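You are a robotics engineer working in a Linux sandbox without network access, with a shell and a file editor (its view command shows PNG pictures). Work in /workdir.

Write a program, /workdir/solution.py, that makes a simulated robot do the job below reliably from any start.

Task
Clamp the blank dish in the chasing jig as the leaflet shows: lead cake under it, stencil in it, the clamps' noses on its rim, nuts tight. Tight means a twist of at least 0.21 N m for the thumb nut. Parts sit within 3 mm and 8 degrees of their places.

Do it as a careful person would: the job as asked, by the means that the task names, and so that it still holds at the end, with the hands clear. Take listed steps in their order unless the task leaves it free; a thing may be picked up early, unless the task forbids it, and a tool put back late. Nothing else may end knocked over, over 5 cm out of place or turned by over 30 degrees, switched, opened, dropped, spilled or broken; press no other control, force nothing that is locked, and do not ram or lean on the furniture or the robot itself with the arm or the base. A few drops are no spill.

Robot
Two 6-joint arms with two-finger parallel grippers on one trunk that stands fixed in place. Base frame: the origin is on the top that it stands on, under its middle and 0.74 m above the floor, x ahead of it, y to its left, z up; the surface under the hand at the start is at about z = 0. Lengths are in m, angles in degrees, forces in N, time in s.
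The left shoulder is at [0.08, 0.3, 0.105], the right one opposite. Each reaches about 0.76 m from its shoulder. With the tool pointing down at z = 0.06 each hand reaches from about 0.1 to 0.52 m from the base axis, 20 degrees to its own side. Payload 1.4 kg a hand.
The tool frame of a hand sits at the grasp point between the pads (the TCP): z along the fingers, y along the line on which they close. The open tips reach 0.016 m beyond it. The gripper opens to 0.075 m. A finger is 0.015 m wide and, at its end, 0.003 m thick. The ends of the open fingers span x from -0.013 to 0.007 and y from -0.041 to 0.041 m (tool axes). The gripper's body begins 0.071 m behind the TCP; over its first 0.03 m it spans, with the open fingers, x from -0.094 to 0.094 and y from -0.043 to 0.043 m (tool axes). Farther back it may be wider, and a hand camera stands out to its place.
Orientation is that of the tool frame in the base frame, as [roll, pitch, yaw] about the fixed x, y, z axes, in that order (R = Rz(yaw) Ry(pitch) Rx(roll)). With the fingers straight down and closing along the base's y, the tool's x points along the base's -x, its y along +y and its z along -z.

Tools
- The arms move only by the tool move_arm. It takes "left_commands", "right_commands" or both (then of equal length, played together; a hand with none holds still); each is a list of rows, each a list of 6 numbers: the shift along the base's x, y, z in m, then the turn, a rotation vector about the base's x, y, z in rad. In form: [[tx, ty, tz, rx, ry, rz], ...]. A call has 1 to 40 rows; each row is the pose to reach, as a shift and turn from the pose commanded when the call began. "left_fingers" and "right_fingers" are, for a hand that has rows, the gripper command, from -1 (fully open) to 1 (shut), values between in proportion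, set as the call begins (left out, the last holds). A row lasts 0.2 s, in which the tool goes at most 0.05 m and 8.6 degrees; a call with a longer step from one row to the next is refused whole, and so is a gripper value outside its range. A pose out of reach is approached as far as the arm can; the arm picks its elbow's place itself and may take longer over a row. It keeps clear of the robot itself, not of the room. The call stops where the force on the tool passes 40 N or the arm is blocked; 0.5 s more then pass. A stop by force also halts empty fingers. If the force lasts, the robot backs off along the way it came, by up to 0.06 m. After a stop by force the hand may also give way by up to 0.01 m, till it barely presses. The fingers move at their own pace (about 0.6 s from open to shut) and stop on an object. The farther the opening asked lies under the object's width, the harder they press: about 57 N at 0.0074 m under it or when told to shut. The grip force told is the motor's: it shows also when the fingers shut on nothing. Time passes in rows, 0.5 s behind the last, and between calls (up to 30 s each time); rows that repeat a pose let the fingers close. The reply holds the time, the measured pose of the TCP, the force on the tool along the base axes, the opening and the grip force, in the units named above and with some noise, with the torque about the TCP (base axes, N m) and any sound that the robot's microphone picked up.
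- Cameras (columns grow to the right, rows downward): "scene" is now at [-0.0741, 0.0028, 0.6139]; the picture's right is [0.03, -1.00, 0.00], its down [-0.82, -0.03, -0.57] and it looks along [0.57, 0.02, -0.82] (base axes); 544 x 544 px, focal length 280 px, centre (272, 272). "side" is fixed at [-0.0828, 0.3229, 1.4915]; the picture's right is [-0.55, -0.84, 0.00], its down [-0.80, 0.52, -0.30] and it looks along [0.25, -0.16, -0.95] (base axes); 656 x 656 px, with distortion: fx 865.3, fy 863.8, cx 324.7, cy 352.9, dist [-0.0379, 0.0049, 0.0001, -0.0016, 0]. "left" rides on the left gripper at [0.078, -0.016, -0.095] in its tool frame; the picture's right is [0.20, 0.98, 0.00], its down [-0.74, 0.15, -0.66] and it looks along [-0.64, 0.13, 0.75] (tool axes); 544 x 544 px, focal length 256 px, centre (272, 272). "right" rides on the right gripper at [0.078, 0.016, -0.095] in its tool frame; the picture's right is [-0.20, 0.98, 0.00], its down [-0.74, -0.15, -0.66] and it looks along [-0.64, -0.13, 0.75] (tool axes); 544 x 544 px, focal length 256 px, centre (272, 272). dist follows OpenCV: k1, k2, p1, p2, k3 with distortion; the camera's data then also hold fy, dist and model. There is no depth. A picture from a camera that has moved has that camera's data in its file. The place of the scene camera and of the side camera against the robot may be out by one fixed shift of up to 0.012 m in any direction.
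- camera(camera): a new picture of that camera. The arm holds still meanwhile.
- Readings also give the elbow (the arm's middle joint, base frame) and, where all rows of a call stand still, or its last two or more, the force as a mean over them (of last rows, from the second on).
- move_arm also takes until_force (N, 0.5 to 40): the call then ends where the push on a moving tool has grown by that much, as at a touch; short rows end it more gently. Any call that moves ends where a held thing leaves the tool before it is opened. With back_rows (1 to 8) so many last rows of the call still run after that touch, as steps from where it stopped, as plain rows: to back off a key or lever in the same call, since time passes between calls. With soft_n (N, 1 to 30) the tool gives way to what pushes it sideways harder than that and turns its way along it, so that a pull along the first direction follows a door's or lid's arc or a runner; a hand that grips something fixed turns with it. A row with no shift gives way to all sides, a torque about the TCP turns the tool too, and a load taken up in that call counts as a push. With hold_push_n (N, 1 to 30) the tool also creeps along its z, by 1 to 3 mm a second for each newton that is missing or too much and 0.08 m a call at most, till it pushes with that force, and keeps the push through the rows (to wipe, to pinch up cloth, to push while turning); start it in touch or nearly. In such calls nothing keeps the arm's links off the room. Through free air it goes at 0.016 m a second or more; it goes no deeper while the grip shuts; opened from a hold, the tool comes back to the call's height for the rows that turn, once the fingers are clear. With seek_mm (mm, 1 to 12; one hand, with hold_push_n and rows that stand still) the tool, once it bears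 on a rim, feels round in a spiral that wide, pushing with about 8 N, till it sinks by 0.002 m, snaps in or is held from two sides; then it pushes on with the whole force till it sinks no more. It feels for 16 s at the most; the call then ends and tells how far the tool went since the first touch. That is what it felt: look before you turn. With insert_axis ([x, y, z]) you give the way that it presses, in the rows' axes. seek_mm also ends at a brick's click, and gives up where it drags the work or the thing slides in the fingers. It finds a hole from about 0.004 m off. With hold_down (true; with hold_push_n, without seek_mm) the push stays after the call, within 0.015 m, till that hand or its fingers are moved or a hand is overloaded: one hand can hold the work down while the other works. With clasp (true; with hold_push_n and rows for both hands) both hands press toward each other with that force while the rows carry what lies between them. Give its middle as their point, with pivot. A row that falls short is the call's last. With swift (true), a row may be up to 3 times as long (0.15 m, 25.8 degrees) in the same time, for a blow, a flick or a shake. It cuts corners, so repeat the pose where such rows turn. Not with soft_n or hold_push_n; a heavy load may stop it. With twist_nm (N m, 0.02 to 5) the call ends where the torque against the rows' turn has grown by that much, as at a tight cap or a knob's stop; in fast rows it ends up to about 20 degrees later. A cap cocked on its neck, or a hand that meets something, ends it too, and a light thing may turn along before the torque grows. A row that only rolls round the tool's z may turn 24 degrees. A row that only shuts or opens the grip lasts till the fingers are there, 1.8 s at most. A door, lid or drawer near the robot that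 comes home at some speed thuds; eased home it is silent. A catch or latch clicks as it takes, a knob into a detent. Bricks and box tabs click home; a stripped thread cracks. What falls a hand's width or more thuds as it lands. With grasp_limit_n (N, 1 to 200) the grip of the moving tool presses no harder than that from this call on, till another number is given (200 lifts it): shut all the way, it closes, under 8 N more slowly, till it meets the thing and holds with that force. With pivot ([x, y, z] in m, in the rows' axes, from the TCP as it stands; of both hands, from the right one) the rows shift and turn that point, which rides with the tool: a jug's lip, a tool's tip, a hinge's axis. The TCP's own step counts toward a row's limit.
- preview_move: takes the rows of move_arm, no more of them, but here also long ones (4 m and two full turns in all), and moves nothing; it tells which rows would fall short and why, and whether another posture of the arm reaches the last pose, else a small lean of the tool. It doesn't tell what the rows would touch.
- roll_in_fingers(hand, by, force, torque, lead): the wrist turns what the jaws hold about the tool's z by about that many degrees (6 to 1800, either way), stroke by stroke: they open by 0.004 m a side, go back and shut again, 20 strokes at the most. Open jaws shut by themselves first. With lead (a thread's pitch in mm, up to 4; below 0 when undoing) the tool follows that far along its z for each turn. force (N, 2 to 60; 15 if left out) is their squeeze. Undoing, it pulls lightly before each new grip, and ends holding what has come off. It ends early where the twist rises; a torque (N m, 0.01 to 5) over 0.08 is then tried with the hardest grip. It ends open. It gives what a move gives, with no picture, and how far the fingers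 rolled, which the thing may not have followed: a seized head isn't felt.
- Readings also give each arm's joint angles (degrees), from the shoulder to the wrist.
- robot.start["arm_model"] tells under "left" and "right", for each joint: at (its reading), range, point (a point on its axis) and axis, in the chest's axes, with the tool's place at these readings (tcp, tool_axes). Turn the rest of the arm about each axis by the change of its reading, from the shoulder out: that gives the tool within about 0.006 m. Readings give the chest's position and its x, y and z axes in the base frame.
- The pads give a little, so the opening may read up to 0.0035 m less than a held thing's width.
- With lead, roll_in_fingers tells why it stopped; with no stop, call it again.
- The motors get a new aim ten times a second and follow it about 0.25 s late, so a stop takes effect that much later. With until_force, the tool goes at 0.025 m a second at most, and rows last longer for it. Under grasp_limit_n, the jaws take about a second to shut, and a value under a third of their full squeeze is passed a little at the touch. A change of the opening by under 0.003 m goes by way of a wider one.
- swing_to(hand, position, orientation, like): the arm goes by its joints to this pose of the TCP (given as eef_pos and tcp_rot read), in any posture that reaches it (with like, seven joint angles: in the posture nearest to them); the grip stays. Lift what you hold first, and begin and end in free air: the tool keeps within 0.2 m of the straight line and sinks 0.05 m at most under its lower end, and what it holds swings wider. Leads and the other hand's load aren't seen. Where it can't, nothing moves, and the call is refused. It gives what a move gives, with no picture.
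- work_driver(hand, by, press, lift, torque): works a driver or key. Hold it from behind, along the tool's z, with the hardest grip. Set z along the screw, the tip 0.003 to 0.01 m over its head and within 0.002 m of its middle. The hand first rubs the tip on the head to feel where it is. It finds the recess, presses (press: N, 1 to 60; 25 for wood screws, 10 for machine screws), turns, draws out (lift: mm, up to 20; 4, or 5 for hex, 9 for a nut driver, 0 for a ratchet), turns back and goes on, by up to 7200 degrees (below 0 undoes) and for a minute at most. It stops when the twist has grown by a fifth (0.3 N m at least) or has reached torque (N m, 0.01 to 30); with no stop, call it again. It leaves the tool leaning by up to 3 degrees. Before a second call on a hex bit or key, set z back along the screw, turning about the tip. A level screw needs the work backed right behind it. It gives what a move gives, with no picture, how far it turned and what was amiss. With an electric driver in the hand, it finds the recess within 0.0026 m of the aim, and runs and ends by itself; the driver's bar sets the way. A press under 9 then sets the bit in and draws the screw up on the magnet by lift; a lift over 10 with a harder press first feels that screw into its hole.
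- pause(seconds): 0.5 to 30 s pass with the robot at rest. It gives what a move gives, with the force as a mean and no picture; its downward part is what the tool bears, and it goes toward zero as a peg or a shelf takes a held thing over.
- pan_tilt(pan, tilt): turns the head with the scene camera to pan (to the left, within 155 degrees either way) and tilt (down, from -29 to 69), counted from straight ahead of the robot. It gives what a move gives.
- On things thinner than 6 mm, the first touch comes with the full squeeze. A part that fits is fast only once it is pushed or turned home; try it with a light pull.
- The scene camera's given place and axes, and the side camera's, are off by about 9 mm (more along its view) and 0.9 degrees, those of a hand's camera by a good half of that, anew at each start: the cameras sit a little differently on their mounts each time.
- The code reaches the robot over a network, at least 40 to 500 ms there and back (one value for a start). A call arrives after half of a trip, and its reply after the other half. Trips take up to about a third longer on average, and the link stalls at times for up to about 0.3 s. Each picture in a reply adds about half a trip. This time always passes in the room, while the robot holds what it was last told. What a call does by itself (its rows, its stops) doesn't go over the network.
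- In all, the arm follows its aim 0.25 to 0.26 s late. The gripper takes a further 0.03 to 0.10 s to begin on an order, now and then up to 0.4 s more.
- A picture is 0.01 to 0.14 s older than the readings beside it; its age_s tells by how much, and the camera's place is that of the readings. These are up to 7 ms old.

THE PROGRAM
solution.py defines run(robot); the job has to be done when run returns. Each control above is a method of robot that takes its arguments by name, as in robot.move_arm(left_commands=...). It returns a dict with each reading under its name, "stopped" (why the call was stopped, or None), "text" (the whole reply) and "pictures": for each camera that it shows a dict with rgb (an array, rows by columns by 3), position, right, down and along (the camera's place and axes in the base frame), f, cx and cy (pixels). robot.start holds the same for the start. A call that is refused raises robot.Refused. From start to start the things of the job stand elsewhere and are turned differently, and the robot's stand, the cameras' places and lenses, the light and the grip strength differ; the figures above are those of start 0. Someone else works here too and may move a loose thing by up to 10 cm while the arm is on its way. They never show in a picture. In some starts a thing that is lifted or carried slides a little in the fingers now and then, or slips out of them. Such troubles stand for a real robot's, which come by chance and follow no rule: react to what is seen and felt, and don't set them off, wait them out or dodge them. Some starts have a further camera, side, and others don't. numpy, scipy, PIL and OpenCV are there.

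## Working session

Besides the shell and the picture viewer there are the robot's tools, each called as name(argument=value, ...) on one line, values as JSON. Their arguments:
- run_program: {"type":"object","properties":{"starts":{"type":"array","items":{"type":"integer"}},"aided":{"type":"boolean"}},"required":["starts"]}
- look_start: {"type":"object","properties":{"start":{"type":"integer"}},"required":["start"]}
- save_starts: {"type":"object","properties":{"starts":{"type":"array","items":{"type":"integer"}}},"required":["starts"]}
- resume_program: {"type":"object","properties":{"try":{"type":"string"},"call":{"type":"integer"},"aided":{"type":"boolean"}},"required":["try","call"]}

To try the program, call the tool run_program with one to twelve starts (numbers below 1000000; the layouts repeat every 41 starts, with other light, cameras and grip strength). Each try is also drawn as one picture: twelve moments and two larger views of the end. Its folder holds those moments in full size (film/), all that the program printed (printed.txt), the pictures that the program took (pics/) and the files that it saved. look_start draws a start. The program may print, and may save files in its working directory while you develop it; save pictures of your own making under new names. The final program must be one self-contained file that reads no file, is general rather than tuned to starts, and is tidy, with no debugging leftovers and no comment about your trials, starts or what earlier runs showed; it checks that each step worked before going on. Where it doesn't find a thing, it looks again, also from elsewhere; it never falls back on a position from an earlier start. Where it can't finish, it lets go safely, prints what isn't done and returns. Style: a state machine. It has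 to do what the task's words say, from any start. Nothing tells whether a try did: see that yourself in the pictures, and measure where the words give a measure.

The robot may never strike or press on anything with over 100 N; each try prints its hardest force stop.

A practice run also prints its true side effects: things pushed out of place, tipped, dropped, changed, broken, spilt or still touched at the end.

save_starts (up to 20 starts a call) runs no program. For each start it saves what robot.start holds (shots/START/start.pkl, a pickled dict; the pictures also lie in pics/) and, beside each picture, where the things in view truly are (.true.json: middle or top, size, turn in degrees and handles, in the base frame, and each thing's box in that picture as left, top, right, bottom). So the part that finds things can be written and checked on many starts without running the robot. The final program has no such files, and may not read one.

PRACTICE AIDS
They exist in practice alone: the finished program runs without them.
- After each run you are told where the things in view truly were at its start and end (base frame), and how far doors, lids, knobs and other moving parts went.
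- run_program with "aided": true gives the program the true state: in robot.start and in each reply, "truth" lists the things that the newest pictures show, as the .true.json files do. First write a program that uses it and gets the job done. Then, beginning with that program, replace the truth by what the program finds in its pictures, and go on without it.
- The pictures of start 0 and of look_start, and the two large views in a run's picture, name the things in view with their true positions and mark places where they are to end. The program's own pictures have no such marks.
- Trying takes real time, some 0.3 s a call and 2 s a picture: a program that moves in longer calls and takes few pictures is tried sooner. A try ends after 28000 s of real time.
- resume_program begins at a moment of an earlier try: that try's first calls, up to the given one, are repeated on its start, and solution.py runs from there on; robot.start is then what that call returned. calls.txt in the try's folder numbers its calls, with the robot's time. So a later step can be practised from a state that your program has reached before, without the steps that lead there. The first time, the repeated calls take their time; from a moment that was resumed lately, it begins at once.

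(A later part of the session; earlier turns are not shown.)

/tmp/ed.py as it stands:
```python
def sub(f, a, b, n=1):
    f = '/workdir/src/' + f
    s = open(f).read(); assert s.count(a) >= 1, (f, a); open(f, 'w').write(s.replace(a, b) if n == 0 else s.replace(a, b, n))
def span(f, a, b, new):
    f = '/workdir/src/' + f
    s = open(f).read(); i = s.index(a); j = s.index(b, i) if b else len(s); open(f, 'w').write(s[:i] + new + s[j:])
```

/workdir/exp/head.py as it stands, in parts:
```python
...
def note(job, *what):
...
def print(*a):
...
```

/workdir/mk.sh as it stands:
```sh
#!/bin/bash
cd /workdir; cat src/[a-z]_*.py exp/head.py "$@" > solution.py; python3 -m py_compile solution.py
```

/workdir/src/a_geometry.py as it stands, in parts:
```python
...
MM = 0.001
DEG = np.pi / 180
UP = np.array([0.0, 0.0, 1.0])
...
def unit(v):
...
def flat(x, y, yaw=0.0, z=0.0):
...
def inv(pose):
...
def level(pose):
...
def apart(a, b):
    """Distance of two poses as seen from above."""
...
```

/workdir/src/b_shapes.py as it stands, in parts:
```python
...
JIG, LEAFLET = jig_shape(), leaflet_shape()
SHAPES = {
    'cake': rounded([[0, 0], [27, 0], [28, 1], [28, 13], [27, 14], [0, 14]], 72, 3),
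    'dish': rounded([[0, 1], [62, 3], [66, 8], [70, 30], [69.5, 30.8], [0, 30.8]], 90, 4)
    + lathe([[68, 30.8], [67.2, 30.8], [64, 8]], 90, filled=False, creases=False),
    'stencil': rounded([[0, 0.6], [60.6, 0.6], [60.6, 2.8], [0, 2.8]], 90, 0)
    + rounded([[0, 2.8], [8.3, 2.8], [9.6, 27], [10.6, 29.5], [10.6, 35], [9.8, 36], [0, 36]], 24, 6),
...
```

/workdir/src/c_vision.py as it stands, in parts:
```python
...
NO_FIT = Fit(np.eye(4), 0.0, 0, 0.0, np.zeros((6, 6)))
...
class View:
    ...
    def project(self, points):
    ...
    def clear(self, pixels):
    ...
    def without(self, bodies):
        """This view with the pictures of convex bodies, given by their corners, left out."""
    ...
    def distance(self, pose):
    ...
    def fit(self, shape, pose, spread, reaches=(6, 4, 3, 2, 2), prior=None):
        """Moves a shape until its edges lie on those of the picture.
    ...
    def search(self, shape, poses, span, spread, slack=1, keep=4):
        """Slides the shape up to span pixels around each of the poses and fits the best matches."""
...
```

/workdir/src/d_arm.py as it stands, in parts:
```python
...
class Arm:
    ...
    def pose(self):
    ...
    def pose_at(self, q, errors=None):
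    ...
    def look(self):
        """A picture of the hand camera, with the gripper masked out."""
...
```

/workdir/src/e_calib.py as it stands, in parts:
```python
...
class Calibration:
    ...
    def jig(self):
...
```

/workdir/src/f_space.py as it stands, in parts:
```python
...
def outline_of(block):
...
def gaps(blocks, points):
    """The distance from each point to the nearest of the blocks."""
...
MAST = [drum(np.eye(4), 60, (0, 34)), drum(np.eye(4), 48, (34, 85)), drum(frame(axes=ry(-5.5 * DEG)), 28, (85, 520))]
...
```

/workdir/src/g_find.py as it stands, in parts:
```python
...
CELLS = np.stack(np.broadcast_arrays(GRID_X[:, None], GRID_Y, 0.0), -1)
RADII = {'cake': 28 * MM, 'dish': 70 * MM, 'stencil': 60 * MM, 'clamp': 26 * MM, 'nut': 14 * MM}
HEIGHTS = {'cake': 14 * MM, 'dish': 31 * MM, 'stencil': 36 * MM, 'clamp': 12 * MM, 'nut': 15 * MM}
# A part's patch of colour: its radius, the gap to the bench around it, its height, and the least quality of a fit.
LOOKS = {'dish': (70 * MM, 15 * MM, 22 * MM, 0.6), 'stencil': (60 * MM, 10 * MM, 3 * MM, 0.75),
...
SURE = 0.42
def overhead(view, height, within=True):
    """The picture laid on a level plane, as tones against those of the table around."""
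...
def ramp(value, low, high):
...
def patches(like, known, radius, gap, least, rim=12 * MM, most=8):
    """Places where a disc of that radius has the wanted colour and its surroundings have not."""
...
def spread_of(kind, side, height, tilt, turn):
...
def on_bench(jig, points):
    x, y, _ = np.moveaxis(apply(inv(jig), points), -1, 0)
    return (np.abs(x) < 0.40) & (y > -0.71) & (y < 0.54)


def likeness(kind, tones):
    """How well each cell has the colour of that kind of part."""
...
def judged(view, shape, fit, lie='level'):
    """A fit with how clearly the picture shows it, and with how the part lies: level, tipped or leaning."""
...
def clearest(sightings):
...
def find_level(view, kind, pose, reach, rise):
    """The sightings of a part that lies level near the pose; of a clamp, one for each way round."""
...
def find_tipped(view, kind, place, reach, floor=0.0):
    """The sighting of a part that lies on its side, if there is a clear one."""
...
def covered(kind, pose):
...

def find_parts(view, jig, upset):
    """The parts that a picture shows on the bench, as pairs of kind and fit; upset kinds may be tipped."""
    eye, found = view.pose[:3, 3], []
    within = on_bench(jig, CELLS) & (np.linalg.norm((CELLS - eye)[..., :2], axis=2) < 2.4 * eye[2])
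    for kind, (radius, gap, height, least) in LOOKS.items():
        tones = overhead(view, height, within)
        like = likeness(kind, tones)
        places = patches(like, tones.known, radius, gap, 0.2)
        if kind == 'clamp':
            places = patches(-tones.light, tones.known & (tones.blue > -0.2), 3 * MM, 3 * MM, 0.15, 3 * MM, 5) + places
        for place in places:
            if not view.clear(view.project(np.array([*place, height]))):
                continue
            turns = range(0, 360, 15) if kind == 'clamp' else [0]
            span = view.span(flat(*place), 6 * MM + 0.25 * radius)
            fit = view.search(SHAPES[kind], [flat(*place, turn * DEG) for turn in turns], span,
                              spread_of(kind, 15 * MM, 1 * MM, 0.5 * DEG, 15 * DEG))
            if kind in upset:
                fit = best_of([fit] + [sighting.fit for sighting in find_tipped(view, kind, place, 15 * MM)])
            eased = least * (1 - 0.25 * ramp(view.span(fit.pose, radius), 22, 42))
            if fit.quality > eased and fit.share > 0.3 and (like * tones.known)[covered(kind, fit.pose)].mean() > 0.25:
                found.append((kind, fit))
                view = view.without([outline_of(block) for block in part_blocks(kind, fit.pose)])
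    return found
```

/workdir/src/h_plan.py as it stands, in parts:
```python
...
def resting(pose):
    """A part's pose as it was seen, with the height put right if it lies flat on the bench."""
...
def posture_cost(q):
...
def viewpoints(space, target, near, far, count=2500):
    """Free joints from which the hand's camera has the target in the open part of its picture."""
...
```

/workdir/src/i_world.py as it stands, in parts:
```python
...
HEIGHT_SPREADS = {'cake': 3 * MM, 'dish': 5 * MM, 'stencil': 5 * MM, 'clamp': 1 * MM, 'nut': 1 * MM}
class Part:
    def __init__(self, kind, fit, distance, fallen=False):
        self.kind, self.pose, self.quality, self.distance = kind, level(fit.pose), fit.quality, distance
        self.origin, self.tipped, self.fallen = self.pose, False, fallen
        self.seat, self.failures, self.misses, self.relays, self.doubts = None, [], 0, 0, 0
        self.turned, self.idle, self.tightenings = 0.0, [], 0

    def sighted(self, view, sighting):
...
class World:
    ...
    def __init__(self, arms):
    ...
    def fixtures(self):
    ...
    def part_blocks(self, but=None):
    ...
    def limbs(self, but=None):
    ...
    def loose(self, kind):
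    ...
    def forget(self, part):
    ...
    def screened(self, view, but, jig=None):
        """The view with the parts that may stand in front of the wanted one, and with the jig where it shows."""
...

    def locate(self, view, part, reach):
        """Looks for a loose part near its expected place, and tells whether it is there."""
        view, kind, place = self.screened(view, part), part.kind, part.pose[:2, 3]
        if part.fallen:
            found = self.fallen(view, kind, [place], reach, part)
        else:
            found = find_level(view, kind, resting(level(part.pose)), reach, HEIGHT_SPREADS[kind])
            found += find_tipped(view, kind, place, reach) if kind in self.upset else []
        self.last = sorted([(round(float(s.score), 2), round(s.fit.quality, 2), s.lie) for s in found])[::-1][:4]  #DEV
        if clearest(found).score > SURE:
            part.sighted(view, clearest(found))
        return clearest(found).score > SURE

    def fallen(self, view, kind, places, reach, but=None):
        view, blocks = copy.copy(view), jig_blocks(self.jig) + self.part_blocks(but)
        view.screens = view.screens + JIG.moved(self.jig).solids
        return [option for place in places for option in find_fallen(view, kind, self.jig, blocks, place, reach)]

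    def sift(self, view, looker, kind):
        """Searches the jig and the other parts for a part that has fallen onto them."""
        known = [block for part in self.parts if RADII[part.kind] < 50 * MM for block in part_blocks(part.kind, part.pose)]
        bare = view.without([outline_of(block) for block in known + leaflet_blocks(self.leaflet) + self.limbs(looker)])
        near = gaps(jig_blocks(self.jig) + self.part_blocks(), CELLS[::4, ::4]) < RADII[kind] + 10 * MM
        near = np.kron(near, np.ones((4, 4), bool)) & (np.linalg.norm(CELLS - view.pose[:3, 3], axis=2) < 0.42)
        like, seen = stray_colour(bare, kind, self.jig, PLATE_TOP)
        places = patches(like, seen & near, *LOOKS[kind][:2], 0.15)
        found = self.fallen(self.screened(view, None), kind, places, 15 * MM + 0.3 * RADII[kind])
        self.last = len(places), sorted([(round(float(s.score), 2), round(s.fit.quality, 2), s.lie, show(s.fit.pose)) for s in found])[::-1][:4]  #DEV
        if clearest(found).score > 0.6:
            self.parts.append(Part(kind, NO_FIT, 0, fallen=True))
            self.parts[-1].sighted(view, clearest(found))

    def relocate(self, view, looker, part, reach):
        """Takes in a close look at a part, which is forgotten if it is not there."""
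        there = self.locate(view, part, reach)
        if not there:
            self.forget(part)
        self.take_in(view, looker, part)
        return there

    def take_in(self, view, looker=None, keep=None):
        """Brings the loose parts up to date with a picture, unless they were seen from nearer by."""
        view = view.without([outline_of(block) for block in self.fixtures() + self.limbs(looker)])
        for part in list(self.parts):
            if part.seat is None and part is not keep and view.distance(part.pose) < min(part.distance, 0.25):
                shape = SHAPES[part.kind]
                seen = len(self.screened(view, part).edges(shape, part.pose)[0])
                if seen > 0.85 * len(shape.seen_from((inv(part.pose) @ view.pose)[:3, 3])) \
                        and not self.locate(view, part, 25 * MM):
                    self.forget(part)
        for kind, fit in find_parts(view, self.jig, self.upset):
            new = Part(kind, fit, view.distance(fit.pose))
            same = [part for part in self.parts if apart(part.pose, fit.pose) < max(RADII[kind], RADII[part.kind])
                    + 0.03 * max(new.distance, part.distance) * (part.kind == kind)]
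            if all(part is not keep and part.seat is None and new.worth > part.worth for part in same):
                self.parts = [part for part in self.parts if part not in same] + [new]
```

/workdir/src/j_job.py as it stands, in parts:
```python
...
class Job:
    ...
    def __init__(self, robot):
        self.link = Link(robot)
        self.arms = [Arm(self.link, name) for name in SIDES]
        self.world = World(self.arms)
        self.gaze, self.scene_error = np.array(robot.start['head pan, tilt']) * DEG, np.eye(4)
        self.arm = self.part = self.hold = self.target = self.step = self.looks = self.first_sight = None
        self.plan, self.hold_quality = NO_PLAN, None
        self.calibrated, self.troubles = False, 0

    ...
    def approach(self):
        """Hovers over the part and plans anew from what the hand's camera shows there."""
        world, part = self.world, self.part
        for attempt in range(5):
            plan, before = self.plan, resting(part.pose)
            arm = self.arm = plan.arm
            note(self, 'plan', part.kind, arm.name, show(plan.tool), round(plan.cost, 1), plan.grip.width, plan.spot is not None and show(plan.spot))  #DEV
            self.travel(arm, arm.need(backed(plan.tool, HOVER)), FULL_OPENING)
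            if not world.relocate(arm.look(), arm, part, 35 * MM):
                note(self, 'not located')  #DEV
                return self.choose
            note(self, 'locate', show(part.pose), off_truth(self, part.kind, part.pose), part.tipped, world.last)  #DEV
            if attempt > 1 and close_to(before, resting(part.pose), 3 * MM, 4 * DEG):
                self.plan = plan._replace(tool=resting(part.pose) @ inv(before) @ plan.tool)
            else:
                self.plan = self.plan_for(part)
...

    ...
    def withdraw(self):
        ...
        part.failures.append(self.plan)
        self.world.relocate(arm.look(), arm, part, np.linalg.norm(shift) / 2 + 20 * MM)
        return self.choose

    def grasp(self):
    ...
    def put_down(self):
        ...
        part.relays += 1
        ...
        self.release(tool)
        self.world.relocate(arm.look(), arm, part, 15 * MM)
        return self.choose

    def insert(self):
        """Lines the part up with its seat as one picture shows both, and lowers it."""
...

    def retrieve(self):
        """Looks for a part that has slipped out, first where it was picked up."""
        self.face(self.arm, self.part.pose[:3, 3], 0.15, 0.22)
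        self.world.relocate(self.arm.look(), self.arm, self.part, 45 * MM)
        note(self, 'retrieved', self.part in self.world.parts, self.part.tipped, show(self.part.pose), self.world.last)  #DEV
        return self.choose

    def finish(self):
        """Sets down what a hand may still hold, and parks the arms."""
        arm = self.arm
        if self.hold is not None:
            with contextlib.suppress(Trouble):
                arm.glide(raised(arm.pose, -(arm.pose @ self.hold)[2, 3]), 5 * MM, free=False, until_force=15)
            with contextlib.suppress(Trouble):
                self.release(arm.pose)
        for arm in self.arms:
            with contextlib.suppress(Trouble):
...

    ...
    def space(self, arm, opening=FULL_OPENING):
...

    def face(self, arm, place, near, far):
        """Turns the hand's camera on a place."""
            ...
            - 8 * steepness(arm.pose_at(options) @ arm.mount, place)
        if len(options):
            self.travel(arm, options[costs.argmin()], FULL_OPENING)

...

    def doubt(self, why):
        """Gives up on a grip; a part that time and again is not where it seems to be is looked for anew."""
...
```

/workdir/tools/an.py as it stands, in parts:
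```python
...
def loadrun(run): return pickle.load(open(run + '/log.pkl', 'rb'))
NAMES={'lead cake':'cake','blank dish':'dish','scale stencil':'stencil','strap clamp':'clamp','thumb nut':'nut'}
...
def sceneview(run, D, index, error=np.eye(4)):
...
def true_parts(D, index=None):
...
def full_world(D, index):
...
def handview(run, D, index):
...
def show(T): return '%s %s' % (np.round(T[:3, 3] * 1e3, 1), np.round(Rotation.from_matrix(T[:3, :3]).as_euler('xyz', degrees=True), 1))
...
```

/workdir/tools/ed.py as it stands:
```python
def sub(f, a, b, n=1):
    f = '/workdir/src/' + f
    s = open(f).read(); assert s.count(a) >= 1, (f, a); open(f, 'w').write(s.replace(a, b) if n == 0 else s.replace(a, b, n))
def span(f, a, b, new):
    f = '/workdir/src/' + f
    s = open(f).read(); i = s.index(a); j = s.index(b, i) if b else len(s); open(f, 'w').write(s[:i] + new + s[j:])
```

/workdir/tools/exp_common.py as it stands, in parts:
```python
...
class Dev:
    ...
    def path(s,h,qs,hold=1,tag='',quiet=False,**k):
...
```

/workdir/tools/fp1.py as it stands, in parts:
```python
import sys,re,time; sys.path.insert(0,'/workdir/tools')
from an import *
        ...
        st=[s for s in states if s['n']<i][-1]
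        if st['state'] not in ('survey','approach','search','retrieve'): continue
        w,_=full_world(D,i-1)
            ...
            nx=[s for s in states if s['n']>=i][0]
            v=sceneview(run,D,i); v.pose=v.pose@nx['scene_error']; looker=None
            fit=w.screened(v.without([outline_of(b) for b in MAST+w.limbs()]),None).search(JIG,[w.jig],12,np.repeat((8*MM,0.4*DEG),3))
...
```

```bash
cd /workdir && export OMP_NUM_THREADS=1 OPENBLAS_NUM_THREADS=1 && python3 - <<'P'
import sys
sys.path.insert(0,'tools')
from ed import *
sub('g_find.py', "(np.abs(x) < 0.40)", "(np.abs(x) < 0.38)")
span('i_world.py', "    def locate(self, view, part, reach):", "    def fallen(", '''    def room_for(self, pose):
        """Whether a part can be at that pose; if on the bench, not off its edge or inside a fixture."""
        middle = pose[:3, 3] + 6 * MM * UP
        return resting(level(pose))[2, 3] > 0 or (on_bench(self.jig, middle) and gaps(self.fixtures(), middle) > 4 * MM)

    def locate(self, view, part, reach):
        """Looks for a loose part near its expected place, and tells whether it is there."""
        view, kind, place = self.screened(view, part), part.kind, part.pose[:2, 3]
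        if part.fallen:
            found = self.fallen(view, kind, [place], reach, part)
        else:
            found = find_level(view, kind, resting(level(part.pose)), reach, HEIGHT_SPREADS[kind])
            found += find_tipped(view, kind, place, reach) if kind in self.upset else []
        self.last = sorted([(round(float(s.score), 2), round(s.fit.quality, 2), s.lie) for s in found])[::-1][:4]  #DEV
        best = clearest(sighting for sighting in found if self.room_for(sighting.fit.pose))
        there = best.score > SURE + 0.07 * ramp(reach, 10 * MM, 30 * MM)
        if there:
            part.sighted(view, best)
        return there

''')
span('i_world.py', "    def relocate(self, view, looker, part, reach):", "    def take_in(", '''    def relocate(self, view, looker, part, reach):
        """Takes in a close look at a part, which is forgotten if it is not there."""
        self.forget(part)
        there = self.locate(view, part, reach)
        self.parts += [part] * bool(there)
        self.take_in(view, looker, part)
        return there

''')
sub('i_world.py', "            if all(part is not keep and part.seat is None and new.worth > part.worth for part in same):",
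 "            if self.room_for(fit.pose) and all(p is not keep and p.seat is None and new.worth > p.worth for p in same):")
sub('j_job.py', '''            if not world.relocate(arm.look(), arm, part, 35 * MM):
                note(self, 'not located')  #DEV
                return self.choose
''', '''            if part.tipped and not part.fallen:
                world.locate(arm.look(), part, 12 * MM)
            elif not self.relocate(35 * MM):
                note(self, 'not located', world.last)  #DEV
                part.failures.append(plan)
                return self.reconsider
''')
sub('j_job.py', '''        self.world.relocate(arm.look(), arm, part, np.linalg.norm(shift) / 2 + 20 * MM)
        return self.choose
''', '''        return self.choose if self.relocate(np.linalg.norm(shift) / 2 + 20 * MM) else self.reconsider
''')
sub('j_job.py', '''        self.world.relocate(arm.look(), arm, part, 15 * MM)
        return self.choose
''', '''        return self.choose if self.relocate(15 * MM) else self.reconsider
''')
span('j_job.py', "    def retrieve(self):", "    def finish(self):", '''    def retrieve(self):
        """Looks for a part that has slipped out, first where it was picked up."""
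        self.face(self.arm, self.part.pose[:3, 3], 0.15, 0.22)
        return self.choose if self.relocate(45 * MM) else self.reconsider

    def reconsider(self):
        """Looks from the side for a part that did not show, unless it has been seen elsewhere."""
        arm, part = self.arm, self.part
        part.doubts += 1
        if len(self.world.loose(part.kind)) < self.known and part.doubts < 4:
            self.face(arm, part.pose[:3, 3], 0.15, 0.22, unit(np.cross(UP, (arm.pose @ arm.mount - part.pose)[:3, 3])))
            self.relocate(45 * MM)
            note(self, 'reconsidered', part in self.world.parts, part.tipped, show(part.pose), self.world.last)  #DEV
        return self.choose

''')
span('j_job.py', "    def face(self, arm, place, near, far):", "        if len(options):", '''    def face(self, arm, place, near, far, line=(0, 0, 0)):
        """Turns the hand's camera on a place, from high up and, if a line is given, from either end of it."""
        options = viewpoints(self.space(arm), place, near, far)
        sights = unit((arm.pose_at(options) @ arm.mount)[:, :3, 3] - place)
        costs = posture_cost(options) + np.abs(options - arm.joints).sum(1) - 8 * sights[:, 2] - 10 * np.abs(sights @ line)
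''')
sub('j_job.py', '''    def doubt(self, why):''', '''    def relocate(self, reach):
        """Takes a close look at the part, and tells whether it is there."""
        self.known = len(self.world.loose(self.part.kind))
        return self.world.relocate(self.arm.look(), self.arm, self.part, reach)

    def doubt(self, why):''')
sub('j_job.py', "self.calibrated, self.troubles = False, 0", "self.calibrated, self.troubles, self.known = False, 0, 0")
P
cat /tmp/fpa.txt /tmp/fpb.txt; cat > tools/fp2.py <<'P'
import pickle,numpy as np,sys
R=[r for f in sys.argv[1:] for r in pickle.load(open(f,'rb'))]
for kind in ('cake','dish','stencil','nut','clamp'):
  for cam in ('scene','hand'):
    X=[r for r in R if r['kind']==kind and (r['cam']=='scene')==(cam=='scene') and r['share']>0.3 and r['col']>0.25 and r['xy'][0]>-0.045]
    T=[r for r in X if r['d']<0.015]; F=[r for r in X if r['d']>0.03]
    sc=lambda r:0.3*r['q']+0.7*r['a']
    print(kind,cam,'true',len(T),'missed',sum(not r['ok'] for r in T),'false',len(F),'taken',sum(r['ok'] for r in F))
    print('   T low ',[(round(sc(r),2),round(r['q'],2),r['span'],round(r['col'],1)) for r in sorted(T,key=sc)[:7]], 'pct', np.round(np.percentile([sc(r) for r in T] or [0],[10,25,50]),2))
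    print('   F high',[(round(sc(r),2),round(r['q'],2),r['span'],round(r['col'],1)) for r in sorted(F,key=sc)[::-1][:7]], 'pct', np.round(np.percentile([sc(r) for r in F] or [0],[50,75,90]),2))
P
python3 tools/fp2.py /tmp/fpa.pkl /tmp/fpb.pkl
```

```text
runs/027_start12 258
runs/025_start1 312
runs/025_start15 523
cake scene true 4 missed 0 false 3 taken 0
   T low  [(0.9, 1.0, 11, 0.9), (0.92, 1.0, 8, 1.0), (0.93, 1.0, 9, 1.0), (0.94, 1.0, 9, 1.0)] pct [0.9  0.91 0.92]
   F high [(0.42, 0.44, 13, 0.3), (0.42, 0.43, 13, 0.3), (0.41, 0.43, 13, 0.3)] pct [0.42 0.42 0.42]
cake hand true 4 missed 0 false 44 taken 0
   T low  [(0.84, 0.94, 39, 1.0), (0.87, 0.91, 39, 1.0), (0.88, 0.98, 41, 1.0), (0.9, 0.93, 40, 1.0)] pct [0.85 0.86 0.88]
   F high [(0.27, 0.29, 41, 0.3), (0.26, 0.21, 38, 0.3), (0.26, 0.25, 41, 0.3), (0.26, 0.25, 41, 0.3), (0.25, 0.28, 40, 0.3), (0.25, 0.25, 42, 0.3), (0.25, 0.25, 42, 0.3)] pct [0.21 0.24 0.25]
dish scene true 3 missed 0 false 0 taken 0
   T low  [(0.85, 0.87, 20, 1.0), (0.89, 0.86, 19, 0.9), (0.9, 0.98, 17, 1.0)] pct [0.86 0.87 0.89]
   F high [] pct [0. 0. 0.]
dish hand true 4 missed 0 false 0 taken 0
   T low  [(0.65, 0.51, 85, 0.9), (0.75, 0.76, 59, 0.9), (0.8, 0.67, 84, 0.9), (0.82, 0.76, 83, 1.0)] pct [0.68 0.73 0.78]
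   F high [] pct [0. 0. 0.]
stencil scene true 8 missed 0 false 0 taken 0
   T low  [(0.88, 0.95, 15, 1.0), (0.89, 0.98, 15, 1.0), (0.9, 0.99, 15, 1.0), (0.91, 0.99, 15, 1.0), (0.91, 0.99, 15, 1.0), (0.91, 1.0, 15, 1.0), (0.94, 1.0, 14, 0.7)] pct [0.89 0.9  0.91]
   F high [] pct [0. 0. 0.]
stencil hand true 9 missed 0 false 0 taken 0
   T low  [(0.88, 0.88, 74, 0.9), (0.9, 0.97, 78, 0.8), (0.92, 0.97, 79, 0.8), (0.92, 1.0, 71, 0.9), (0.92, 0.99, 79, 0.8), (0.93, 1.0, 86, 0.9), (0.93, 0.97, 50, 0.9)] pct [0.9  0.92 0.92]
   F high [] pct [0. 0. 0.]
nut scene true 29 missed 0 false 6 taken 0
   T low  [(0.81, 0.97, 6, 1.0), (0.82, 0.83, 7, 1.0), (0.82, 1.0, 6, 1.0), (0.82, 0.83, 7, 1.0), (0.83, 0.89, 7, 1.0), (0.83, 1.0, 6, 1.0), (0.85, 1.0, 6, 1.0)] pct [0.82 0.85 0.87]
   F high [(0.48, 0.62, 5, 1.0), (0.48, 0.6, 6, 0.9), (0.45, 0.57, 5, 0.4), (0.42, 0.49, 5, 0.4), (0.3, 0.33, 5, 0.8), (0.3, 0.4, 5, 0.5)] pct [0.43 0.47 0.48]
nut hand true 36 missed 2 false 5 taken 0
   T low  [(0.79, 0.47, 20, 1.0), (0.79, 0.47, 20, 1.0), (0.81, 0.78, 15, 0.5), (0.85, 0.79, 23, 1.0), (0.86, 0.9, 17, 1.0), (0.88, 0.97, 18, 1.0), (0.88, 0.98, 16, 1.0)] pct [0.86 0.89 0.9 ]
   F high [(0.21, 0.2, 20, 0.8), (0.21, 0.18, 30, 0.5), (0.21, 0.21, 32, 0.4), (0.19, 0.17, 28, 1.0), (0.18, 0.17, 29, 0.7)] pct [0.21 0.21 0.21]
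clamp scene true 40 missed 0 false 49 taken 3
   T low  [(0.7, 0.78, 8, 0.8), (0.71, 0.78, 8, 0.8), (0.73, 0.86, 8, 0.9), (0.73, 0.86, 8, 0.8), (0.74, 0.85, 8, 0.9), (0.74, 0.82, 8, 0.9), (0.75, 0.88, 8, 0.9)] pct [0.74 0.77 0.79]
   F high [(0.62, 0.66, 6, 0.6), (0.55, 0.61, 7, 0.3), (0.55, 0.69, 6, 0.6), (0.54, 0.69, 7, 0.3), (0.51, 0.49, 7, 0.4), (0.48, 0.5, 8, 0.6), (0.48, 0.59, 7, 0.4)] pct [0.38 0.44 0.48]
clamp hand true 30 missed 6 false 144 taken 0
   T low  [(0.15, 0.17, 27, 0.9), (0.32, 0.39, 25, 0.6), (0.47, 0.39, 26, 0.7), (0.48, 0.44, 26, 0.7), (0.53, 0.61, 26, 0.7), (0.69, 0.68, 25, 0.6), (0.7, 0.67, 25, 0.8)] pct [0.48 0.72 0.77]
   F high [(0.44, 0.48, 12, 0.7), (0.39, 0.46, 10, 0.3), (0.38, 0.4, 24, 0.4), (0.38, 0.39, 12, 0.3), (0.37, 0.39, 16, 0.3), (0.37, 0.39, 10, 0.3), (0.37, 0.44, 20, 0.3)] pct [0.16 0.23 0.29]
```

```bash
cd /workdir && export OMP_NUM_THREADS=1 OPENBLAS_NUM_THREADS=1 && cat /tmp/fpa.txt /tmp/fpb.txt; pkill -f fp1.py; python3 - <<'P'
import sys
sys.path.insert(0,'tools')
from ed import *
span('g_find.py', "# A part's patch of colour", "Tones = ", '''# A part's patch of colour: its radius, the gap to the bench around it, and its height.
LOOKS = {'dish': (70 * MM, 15 * MM, 22 * MM), 'stencil': (60 * MM, 10 * MM, 3 * MM), 'cake': (28 * MM, 5 * MM, 10 * MM),
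         'nut': (14 * MM, 6 * MM, 10 * MM), 'clamp': (17 * MM, 13 * MM, 11 * MM)}
''')
span('g_find.py', "def find_parts(view, jig, upset):", None, '''def find_parts(view, jig, upset):
    """The parts that a picture shows on the bench, as pairs of kind and sighting; upset kinds may be tipped."""
    eye, found = view.pose[:3, 3], []
    within = on_bench(jig, CELLS) & (np.linalg.norm((CELLS - eye)[..., :2], axis=2) < 2.4 * eye[2])
    for kind, (radius, gap, height) in LOOKS.items():
        tones = overhead(view, height, within)
        like = likeness(kind, tones) * tones.known
        places = patches(like, tones.known, radius, gap, 0.2)
        if kind == 'clamp':
            places = patches(-tones.light, tones.known & (tones.blue > -0.2), 3 * MM, 3 * MM, 0.15, 3 * MM, 5) + places
        for place in places:
            if not view.clear(view.project(np.array([*place, height]))):
                continue
            poses = [flat(*place, turn * DEG) for turn in range(0, 360, 15 if kind == 'clamp' else 360)]
            fit = view.search(SHAPES[kind], poses, view.span(poses[0], 6 * MM + 0.25 * radius),
                              spread_of(kind, 15 * MM, 1 * MM, 0.5 * DEG, 15 * DEG))
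            tipped = find_tipped(view, kind, place, 15 * MM) if kind in upset else []
            best = clearest([judged(view, SHAPES[kind], fit)] + tipped)
            least = 0.61 - 0.14 * ramp(view.span(poses[0], radius), 8, 24)
            if best.score > least and like[covered(kind, best.fit.pose)].mean() > 0.25:
                found.append((kind, best))
                view = view.without([outline_of(block) for block in part_blocks(kind, best.fit.pose)])
    return found

''')
sub('i_world.py', '''    def __init__(self, kind, fit, distance, fallen=False):
        self.kind, self.pose, self.quality, self.distance = kind, level(fit.pose), fit.quality, distance
''', '''    def __init__(self, kind, view, sighting, fallen=False):
        pose = sighting.fit.pose
        self.kind, self.pose, self.quality, self.distance = kind, level(pose), sighting.score, view.distance(pose)
''')
sub('i_world.py', "Part(kind, NO_FIT, 0, fallen=True)", "Part(kind, view, clearest(found), fallen=True)")
span('i_world.py', "        for kind, fit in find_parts(", None, '''        for kind, sighting in find_parts(view, self.jig, self.upset):
            new = Part(kind, view, sighting)
            same = [part for part in self.parts if apart(part.pose, new.pose) < max(RADII[kind], RADII[part.kind])
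                    + 0.03 * max(new.distance, part.distance) * (part.kind == kind)]
            better = all(part is not keep and part.seat is None and new.worth > part.worth for part in same)
            if better and self.room_for(new.pose):
                self.parts = [part for part in self.parts if part not in same] + [new]

''')
P
grep -n "Part(" src/*.py exp/*.py; tail -c 50 src/g_find.py | od -c | tail -3; git diff 2>/dev/null | head -0
cat > tools/fp3.py <<'P'
import sys,re,time; sys.path.insert(0,'/workdir/tools')
from an import *
UPSET=set(sys.argv[1].split(','))-{'-'}
for run in sys.argv[2:]:
    D=loadrun(run); states=D['states']; out=[]; n=0; ns=0; allt=true_parts(D,0); best={}
    for i,l in enumerate(D['log']):
        if l[0]!='camera': continue
        st=[s for s in states if s['n']<i][-1]
        if st['state'] not in ('survey','approach','search','retrieve'): continue
        w,_=full_world(D,i-1)
        if l[1]['camera']=='scene':
            ns+=1
            if ns>4: continue
            nx=[s for s in states if s['n']>=i][0]
            v=sceneview(run,D,i); v.pose=v.pose@nx['scene_error']; looker=None
            fit=w.screened(v.without([outline_of(b) for b in MAST+w.limbs()]),None).search(JIG,[w.jig],12,np.repeat((8*MM,0.4*DEG),3))
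            if fit.quality>0.5 and fit.share>0.6: v.pose=w.jig@inv(fit.pose)@v.pose
        else:
            n+=1
            if n%3!=2 or n>12: continue
            v=handview(run,D,i); looker=[a for a in w.arms if a.name==v.name][0]
        truth=[(NAMES[t['name']],np.array(t['centre'])) for t in l[2].get('truth',[]) if t['name'] in NAMES]
        view=v.without([outline_of(b) for b in w.fixtures()+w.limbs(looker)])
        for kind,s in find_parts(view,w.jig,UPSET):
            if not w.room_for(s.fit.pose): continue
            d=min([np.linalg.norm(c[:2]-s.fit.pose[:2,3]) for k,c in truth if k==kind] or [9])
            if d>0.02: out.append('G%d:%s %s %.2f %s'%(i,kind,s.lie,s.score,np.round(s.fit.pose[:2,3]*1e3)))
            elif looker is None:
                k=int(np.argmin([np.linalg.norm(p[:2,3]-s.fit.pose[:2,3]) for _,p in allt])); best[k]=max(best.get(k,0),s.score)
    print(run[5:],len(allt),'missed',[(k,np.round(p[:2,3]*1e3)) for j,(k,p) in enumerate(allt) if j not in best],'low %.2f'%min(best.values()),out,flush=True)
P
(timeout 900 python3 tools/fp3.py - runs/027_start* runs/022_start1* runs/022_start2[0-2] > /tmp/fpa.txt 2>&1 &) ; (timeout 900 python3 tools/fp3.py - runs/025_start{1,15,28,29,30,6,7,8} runs/022_start2[356] > /tmp/fpb.txt 2>&1 &); sleep 200; cat /tmp/fpa.txt /tmp/fpb.txt
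```

```text
runs/027_start12 258
runs/025_start1 312
runs/025_start15 523
src/i_world.py:115:            self.parts.append(Part(kind, view, clearest(found), fallen=True))
src/i_world.py:137:            new = Part(kind, view, sighting)
exp/xdrop.py:38:        p = Part(SEATS[self.step].kind, NO_FIT._replace(pose=self.world.jig @ SEATS[self.step].pose), 1); p.seat = self.step; p.tightenings = 2
0000040                   r   e   t   u   r   n       f   o   u   n   d
0000060  \n  \n
0000062
027_start12 9 missed [('stencil', array([183., 730.]))] low 0.75 []
027_start19 9 missed [('nut', array([ 133., -368.]))] low 0.69 []
027_start2 9 missed [] low 0.77 []
027_start24 9 missed [] low 0.82 []
027_start27 9 missed [('dish', array([107., 472.]))] low 0.71 []
027_start3 9 missed [] low 0.79 []
022_start13 9 missed [('dish', array([154., 456.]))] low 0.73 []
022_start14 9 missed [] low 0.73 []
025_start1 9 missed [] low 0.79 []
025_start15 9 missed [] low 0.80 ['G31:clamp level 0.62 [573. 593.]']
025_start28 9 missed [('cake', array([270., 737.])), ('dish', array([137., 474.]))] low 0.78 ['G37:clamp level 0.63 [192. 419.]']
025_start29 9 missed [('cake', array([141., 475.]))] low 0.75 []
025_start30 9 missed [('cake', array([167., 468.]))] low 0.84 ['G36:clamp level 0.68 [176. 453.]']
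025_start6 9 missed [] low 0.81 []
025_start7 9 missed [('stencil', array([283., 806.]))] low 0.82 []
025_start8 9 missed [] low 0.77 ['G33:clamp level 0.72 [ 33. 428.]']
```

```bash
cd /workdir && export OMP_NUM_THREADS=1 OPENBLAS_NUM_THREADS=1 && cat > /tmp/q4.py <<'P'
import sys,time; sys.path.insert(0,'/workdir/tools')
from an import *
for run,idx,upset in (('027_start19',(319,321,323,331,333,339),set()),('027_start2',(216,218,222,224,226,230,234,238,243,245,248,250,263,283,307),{'clamp'})):
  run='/workdir/runs/'+run; D=loadrun(run)
  for i in idx:
    if D['log'][i][0]!='camera': print('no',i); continue
    w,st=full_world(D,i-1); w.upset=upset; loose=[p for p in w.parts if p.seat is None]
    if D['log'][i][1]['camera']=='scene':
        nx=[s for s in D['states'] if s['n']>=i][0]; v=sceneview(run,D,i); v.pose=v.pose@nx['scene_error']; arm=None
    else:
        v=handview(run,D,i); arm=[a for a in w.arms if a.name==v.name][0]
    res=''
    if st['state']=='approach':
        p=min([p for p in loose if p.kind=='clamp'],key=lambda p:np.linalg.norm(v.project(p.pose[:3,3])-[272,200])); res=(np.round(p.pose[:2,3]*1e3),w.locate(v,p,35*MM),w.last)
    w.parts=[p for p in w.parts if p.seat is not None]; t=time.time()
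    w.take_in(v,arm)
    print(i,'%.1fs'%(time.time()-t),[(p.kind,np.round(p.pose[:2,3]*1e3),round(float(p.quality),2)) for p in w.parts if p.seat is None],res)
P
python3 /tmp/q4.py; tail -n 4 /tmp/fpa.txt /tmp/fpb.txt
```

```text
319 3.8s [('nut', array([ 133., -363.]), 0.83)] 
321 3.5s [('nut', array([ 132., -364.]), 0.76)] 
323 3.9s [] 
331 4.0s [('nut', array([ 132., -366.]), 0.87)] 
333 4.3s [] 
339 2.7s [] 
216 6.5s [('nut', array([  99., -623.]), 0.9), ('nut', array([  62., -481.]), 0.91)] 
218 4.8s [] 
222 5.8s [('nut', array([ 436., -694.]), 0.84), ('clamp', array([ 296., -419.]), 0.72)] 
224 5.1s [] 
226 5.7s [] (array([ 296., -419.]), np.False_, [(0.39, 0.42, 'level'), (0.39, 0.42, 'level'), (0.32, 0.32, 'level')])
230 2.3s [] (array([-65., 260.]), np.False_, [(0.42, 0.38, 'level'), (0.4, 0.43, 'level'), (0.33, 0.34, 'level')])
234 4.3s [('nut', array([  63., -483.]), 0.89)] (array([ -62., -417.]), np.False_, [(0.28, 0.28, 'level'), (0.27, 0.23, 'level'), (0.25, 0.23, 'level')])
238 1.8s [] (array([-66., 106.]), np.False_, [(0.43, 0.41, 'level'), (0.4, 0.45, 'level'), (0.38, 0.32, 'level')])
243 2.1s [] (array([-62.,  23.]), np.False_, [(0.63, 0.67, 'tipped'), (0.48, 0.54, 'level'), (0.48, 0.48, 'level'), (0.41, 0.53, 'level')])
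245 2.1s [] (array([ -66., -201.]), np.False_, [(0.28, 0.26, 'level'), (0.27, 0.23, 'level'), (0.27, 0.22, 'level')])
248 5.2s [('nut', array([ 101., -624.]), 0.91), ('nut', array([  63., -482.]), 0.86), ('nut', array([ 436., -694.]), 0.86)] 
250 4.4s [('nut', array([  65., -481.]), 0.87), ('clamp', array([ 295., -429.]), 0.61)] 
263 3.4s [('clamp', array([ 297., -418.]), 0.73)] 
283 3.8s [('nut', array([ 437., -697.]), 0.87), ('clamp', array([ 297., -420.]), 0.7)] 
307 1.8s [] (array([-65., 250.]), np.False_, [(0.44, 0.47, 'level'), (0.44, 0.47, 'level'), (0.35, 0.39, 'level')])
==> /tmp/fpa.txt <==
022_start16 9 missed [] low 0.77 ['G37:clamp level 0.63 [322. 362.]']
022_start17 9 missed [] low 0.75 []
022_start18 9 missed [] low 0.74 ['G34:clamp level 0.67 [ 32. 430.]']
022_start20 9 missed [('dish', array([396., 429.]))] low 0.80 ['G36:dish level 0.74 [378. 403.]']

==> /tmp/fpb.txt <==
025_start8 9 missed [] low 0.77 ['G33:clamp level 0.72 [ 33. 428.]']
022_start23 9 missed [] low 0.76 []
022_start25 9 missed [] low 0.85 []
022_start26 9 missed [] low 0.77 []
```

```bash
cd /workdir && cat exp/xtip.py; echo ------; cat exp/xdrop.py; echo -----; cat exp/d1.py exp/d2.py; grep -h -B2 -A5 "slipped out" runs/02[0257]_start*/notes.txt | grep -E "slipped|retrieved|stopped in" | cut -c1-170
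```

```text
_choose = Job.choose
def x_choose(self):
    """Tips clamps and nuts on purpose, then lets the program right them."""
    world = self.world
    self.todo = getattr(self, 'todo', ['clamp', 'nut', 'clamp', 'nut', 'clamp', 'nut'])
    self.tries = getattr(self, 'tries', 0)
    part = getattr(self, 'victim', None)
    if part is not None:
        self.link.picture(self.arm.name)
        print('truth', [(t['name'], t['centre'], t['tilt']) for t in self.link.log[-1][2].get('truth', []) if NAMES.get(t['name']) == part.kind and np.linalg.norm(np.array(t['centre'])[:2] - part.pose[:2, 3]) < 0.08], 'known', part in world.parts, 'tipped', part.tipped, [round(f.quality, 2) for f in world.last])
        near = [p for p in world.loose(part.kind) if apart(p.pose, part.pose) < 0.1]
        self.tries += 1
        if near and self.tries < 5:
            part = self.part = self.victim = min(near, key=lambda p: apart(p.pose, part.pose))
            if part.tipped or part.distance > 0.3 or part.quality < 1:
                self.plan = self.plan_for(part)
                if self.plan.arm: return self.x_approach
                print('no plan')
    self.victim, self.tries = None, 0
    if not self.todo or self.exhausted: return self.finish
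    kind = self.todo.pop(0); self.step = 3 if kind == 'clamp' else 6
    grips = [grip_at(site, lean) for site in GRIP_SITES[kind][-2:] for lean in (-40, -33)]
    best = (np.inf,)
    for p in world.loose(kind):
        for arm in self.arms:
            poses = alike(kind, resting(p.pose)); c = holding_costs(arm, grips, poses, world.blocks(p, arm))
            i, j = np.unravel_index(c.argmin(), c.shape)
            if c.min() < best[0] and p.quality > 0.7: best = (c.min(), p, arm, grips[i], poses[j] @ grips[i].tool)
    if len(best) == 1: print('no grip for', kind); return self.choose
    _, part, arm, grip, tool = best
    self.part, self.arm, self.plan = part, arm, Plan(0, arm, grip, tool, None)
    turn = inv(resting(part.pose)) @ tool
    self.travel(arm, arm.need(backed(tool, HOVER)), FULL_OPENING)
    if not world.relocate(arm.look(), arm, part, 35 * MM): return self.choose
    self.plan = self.plan._replace(tool=resting(part.pose) @ turn)
    self.grasp()
    axis = np.cross(UP, grip.tool[:3, 2] * [1, 1, 0]); axis = unit(axis)
    rolled = frame(axes=cv2.Rodrigues(axis * 75 * DEG)[0]); centre = HEIGHTS[kind] / 2 * UP
    rolled = frame((19 if kind == 'nut' else 16) * MM * UP) @ rolled @ frame(-centre)
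    g = grip._replace(tool=rolled @ grip.tool)
    spots = relay_spots(world, part); spots = spots[gaps(world.blocks(part), spots[:, :3, 3]) > 0.07]
    c = holding_costs(arm, [g], spots[:, None] @ TURNS, None)[0] + RANDOM.uniform(0, 2, (len(spots), len(TURNS)))
    for k in np.argsort(c.ravel())[:200]:
        i, j = np.unravel_index(k, c.shape); spot = spots[i] @ TURNS[j]
        if np.isfinite(holding_costs(arm, [g], spot[None], world.blocks(part, arm))[0, 0]): break
    tool = spot @ g.tool
    self.travel(arm, arm.need(backed(tool, HOVER)))
    arm.glide(tool, 6 * MM, free=False)
    arm.load = self.hold = None
    arm.set_fingers(FULL_OPENING)
    arm.glide(backed(tool, HOVER))
    part.pose = self.victim_pose = spot; world.upset.add(kind); self.victim = part
    return self.retrieve
def x_approach(self):
    state = self.approach()
    return self.choose if state == self.grasp else state
x_choose.__name__ = 'choose'
Job.choose, Job.x_approach = x_choose, x_approach
------

DROP_STEPS = DROPS
_carry, _search = Job.carry, Job.search
def x_truth(self, kind, place):
    return [(np.round(apply(inv(self.world.jig), np.array(t['centre'])) * 1e3).tolist(), t['tilt']) for t in self.link.log[-1][2].get('truth', []) if NAMES.get(t['name']) == kind and np.linalg.norm(np.array(t['centre'])[:2] - place[:2]) < 0.12]
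def x_carry(self):
    self.dropped = getattr(self, 'dropped', set())
    world, arm, part = self.world, self.arm, self.part
    if self.step in self.dropped or self.step not in DROP_STEPS: return _carry(self)
    rng = np.random.default_rng(int(abs(world.jig[0, 3]) * 1e6) + self.step)
    toward = np.arctan2(*(inv(world.jig) @ part.origin)[1::-1, 3])
    for _ in range(60):
        angle, radius = toward + rng.uniform(-1, 1), rng.uniform(0.03 + RADII[part.kind], 0.118 + RADII[part.kind] * 0.7)
        poses = world.jig @ flat(radius * np.cos(angle), radius * np.sin(angle), 0, 0.0) @ TURNS
        for height in (0.06, 0.08, 0.10):
            tools = raised(poses, height) @ inv(self.hold); q = arm.joints_for(tools)
            c = posture_cost(q) + np.abs(q - arm.joints).sum(1) + rng.uniform(0, 1, len(q))
            ok = np.isfinite(c)
            if ok.any(): c[ok] += np.where(self.space(arm).room(q[ok]) > 0.008, 0, np.inf)
            if np.isfinite(c.min()): break
        if np.isfinite(c.min()): break
    else: return _carry(self)
    self.dropped.add(self.step); self.searches = 0
    self.travel(arm, q[c.argmin()])
    self.drop_place = poses[0][:3, 3]
    arm.set_fingers(FULL_OPENING if part.kind != 'dish' else 0.03)
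    self.link.picture(arm.name)
    print('DROP', part.kind, np.round(radius * 1e3), height, x_truth(self, part.kind, self.drop_place))
    arm.load = None
    arm.glide(raised(arm.pose, 0.02)); arm.set_fingers(0)
    self.plan = self.plan._replace(grip=self.plan.grip._replace(width=0.02))
    raise Trouble('dropped')
def x_search(self):
    self.searches = getattr(self, 'searches', 0) + 1
    if self.searches > 5 and self.step in getattr(self, 'dropped', ()):
        print('LOST', SEATS[self.step].kind)
        if self.step < 3: return self.finish
        p = Part(SEATS[self.step].kind, NO_FIT._replace(pose=self.world.jig @ SEATS[self.step].pose), 1); p.seat = self.step; p.tightenings = 2
        self.world.parts.append(p); self.looks, self.searches = None, 0
        return self.choose
    state = _search(self)
    if hasattr(self, 'drop_place'): note(self, 'truth', x_truth(self, SEATS[self.step].kind, self.drop_place))
    return state
def x_tighten(self):
    self.part.tightenings = 2
    return self.choose
x_carry.__name__, x_search.__name__ = 'carry', 'search'
Job.carry, Job.search, Job.tighten = x_carry, x_search, x_tighten

_ways = Job.ways_to_look
def x_ways(self, lost_at=None):
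    for k, look in enumerate(_ways(self, lost_at)):
        if not hasattr(self, 'drop_place') or (k == 0 and lost_at is not None) or len(getattr(look, 'args', ())) == 3: yield look
Job.ways_to_look = x_ways
-----
DROPS = (3, 4, 5, 6, 7, 8)
DROPS = (0, 1, 2)
>> The clamp has slipped out.
>> grasp: the right arm stopped: stopped in row 11 (right hand): the held thing left the tool; the commanded pose is now the measured one
>> The nut has slipped out.
>> grasp: the left arm stopped: stopped in row 15 (left hand): the held thing left the tool; the commanded pose is now the measured one
>> The stencil has slipped out.
>> grasp: the right arm stopped: stopped in row 12 (right hand): the held thing left the tool; the commanded pose is now the measured one
>> The nut has slipped out.
>> grasp: the left arm stopped: stopped in row 13 (left hand): the held thing left the tool; the commanded pose is now the measured one
>> The stencil has slipped out.
>> The clamp has slipped out.
>> carry: the right arm stopped: stopped in row 8 (right hand): the held thing left the tool; the commanded pose is now the measured one
>> The clamp has slipped out.
>> carry: the right arm stopped: stopped in row 10 (right hand): the held thing left the tool; the commanded pose is now the measured one
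>> The dish has slipped out.
71 t214 retrieved False False [202.  -67.4  -0.9] [ 0.  0. -0.] [0.22, 0.0]
>> carry: the left arm stopped: stopped in row 9 (left hand): the held thing left the tool; the commanded pose is now the measured one
>> The dish has slipped out.
95 t288 retrieved False False [229.2 263.8  -1.2] [ 0.  0. -0.] [0.23, 0.0]
>> grasp: the left arm stopped: stopped in row 11 (left hand): the held thing left the tool; the commanded pose is now the measured one
>> The stencil has slipped out.
166 t437 retrieved True False [389.6 478.1  -1.1] [0. 0. 0.] [0.96, 0.0]
>> grasp: the left arm stopped: stopped in row 13 (left hand): the held thing left the tool; the commanded pose is now the measured one
>> The cake has slipped out.
48 t166 retrieved True False [312.7 342.    0.3] [ 0.  0. -0.] [0.94, 0.0]
>> The nut has slipped out.
319 t752 retrieved True False [ 371.  -270.4   -0.1] [0. 0. 0.] [1.0, 0.0]
>> grasp: the left arm stopped: stopped in row 10 (left hand): the held thing left the tool; the commanded pose is now the measured one
>> The stencil has slipped out.
112 t275 retrieved True False [186.2 733.3   2.4] [0. 0. 0.] [(0.93, 0.98, 'level')]
>> carry: the right arm stopped: stopped in row 11 (right hand): the held thing left the tool; the commanded pose is now the measured one
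>> The clamp has slipped out.
184 t424 retrieved False False [ 216.6 -492.6   -0.9] [  0.    0.  -21.2] [(0.2, 0.22, 'level'), (0.19, 0.2, 'level'), (0.18, 0.21, 'level')]
>> The stencil has slipped out.
116 t288 retrieved True False [228.9 334.7  -0.1] [ 0.  0. -0.] [(0.85, 0.95, 'level')]
```

```bash
cd /workdir && sed -i 's/\[round(f.quality, 2) for f in world.last\]/world.last/; s/\[.clamp., .nut., .clamp., .nut., .clamp., .nut.\]/["clamp", "nut", "clamp", "clamp", "nut"]/' exp/xtip.py && grep -n "todo = " exp/xtip.py && ./mk.sh exp/xtip.py
```

```text
7:    self.todo = getattr(self, 'todo', ["clamp", "nut", "clamp", "clamp", "nut"])
```

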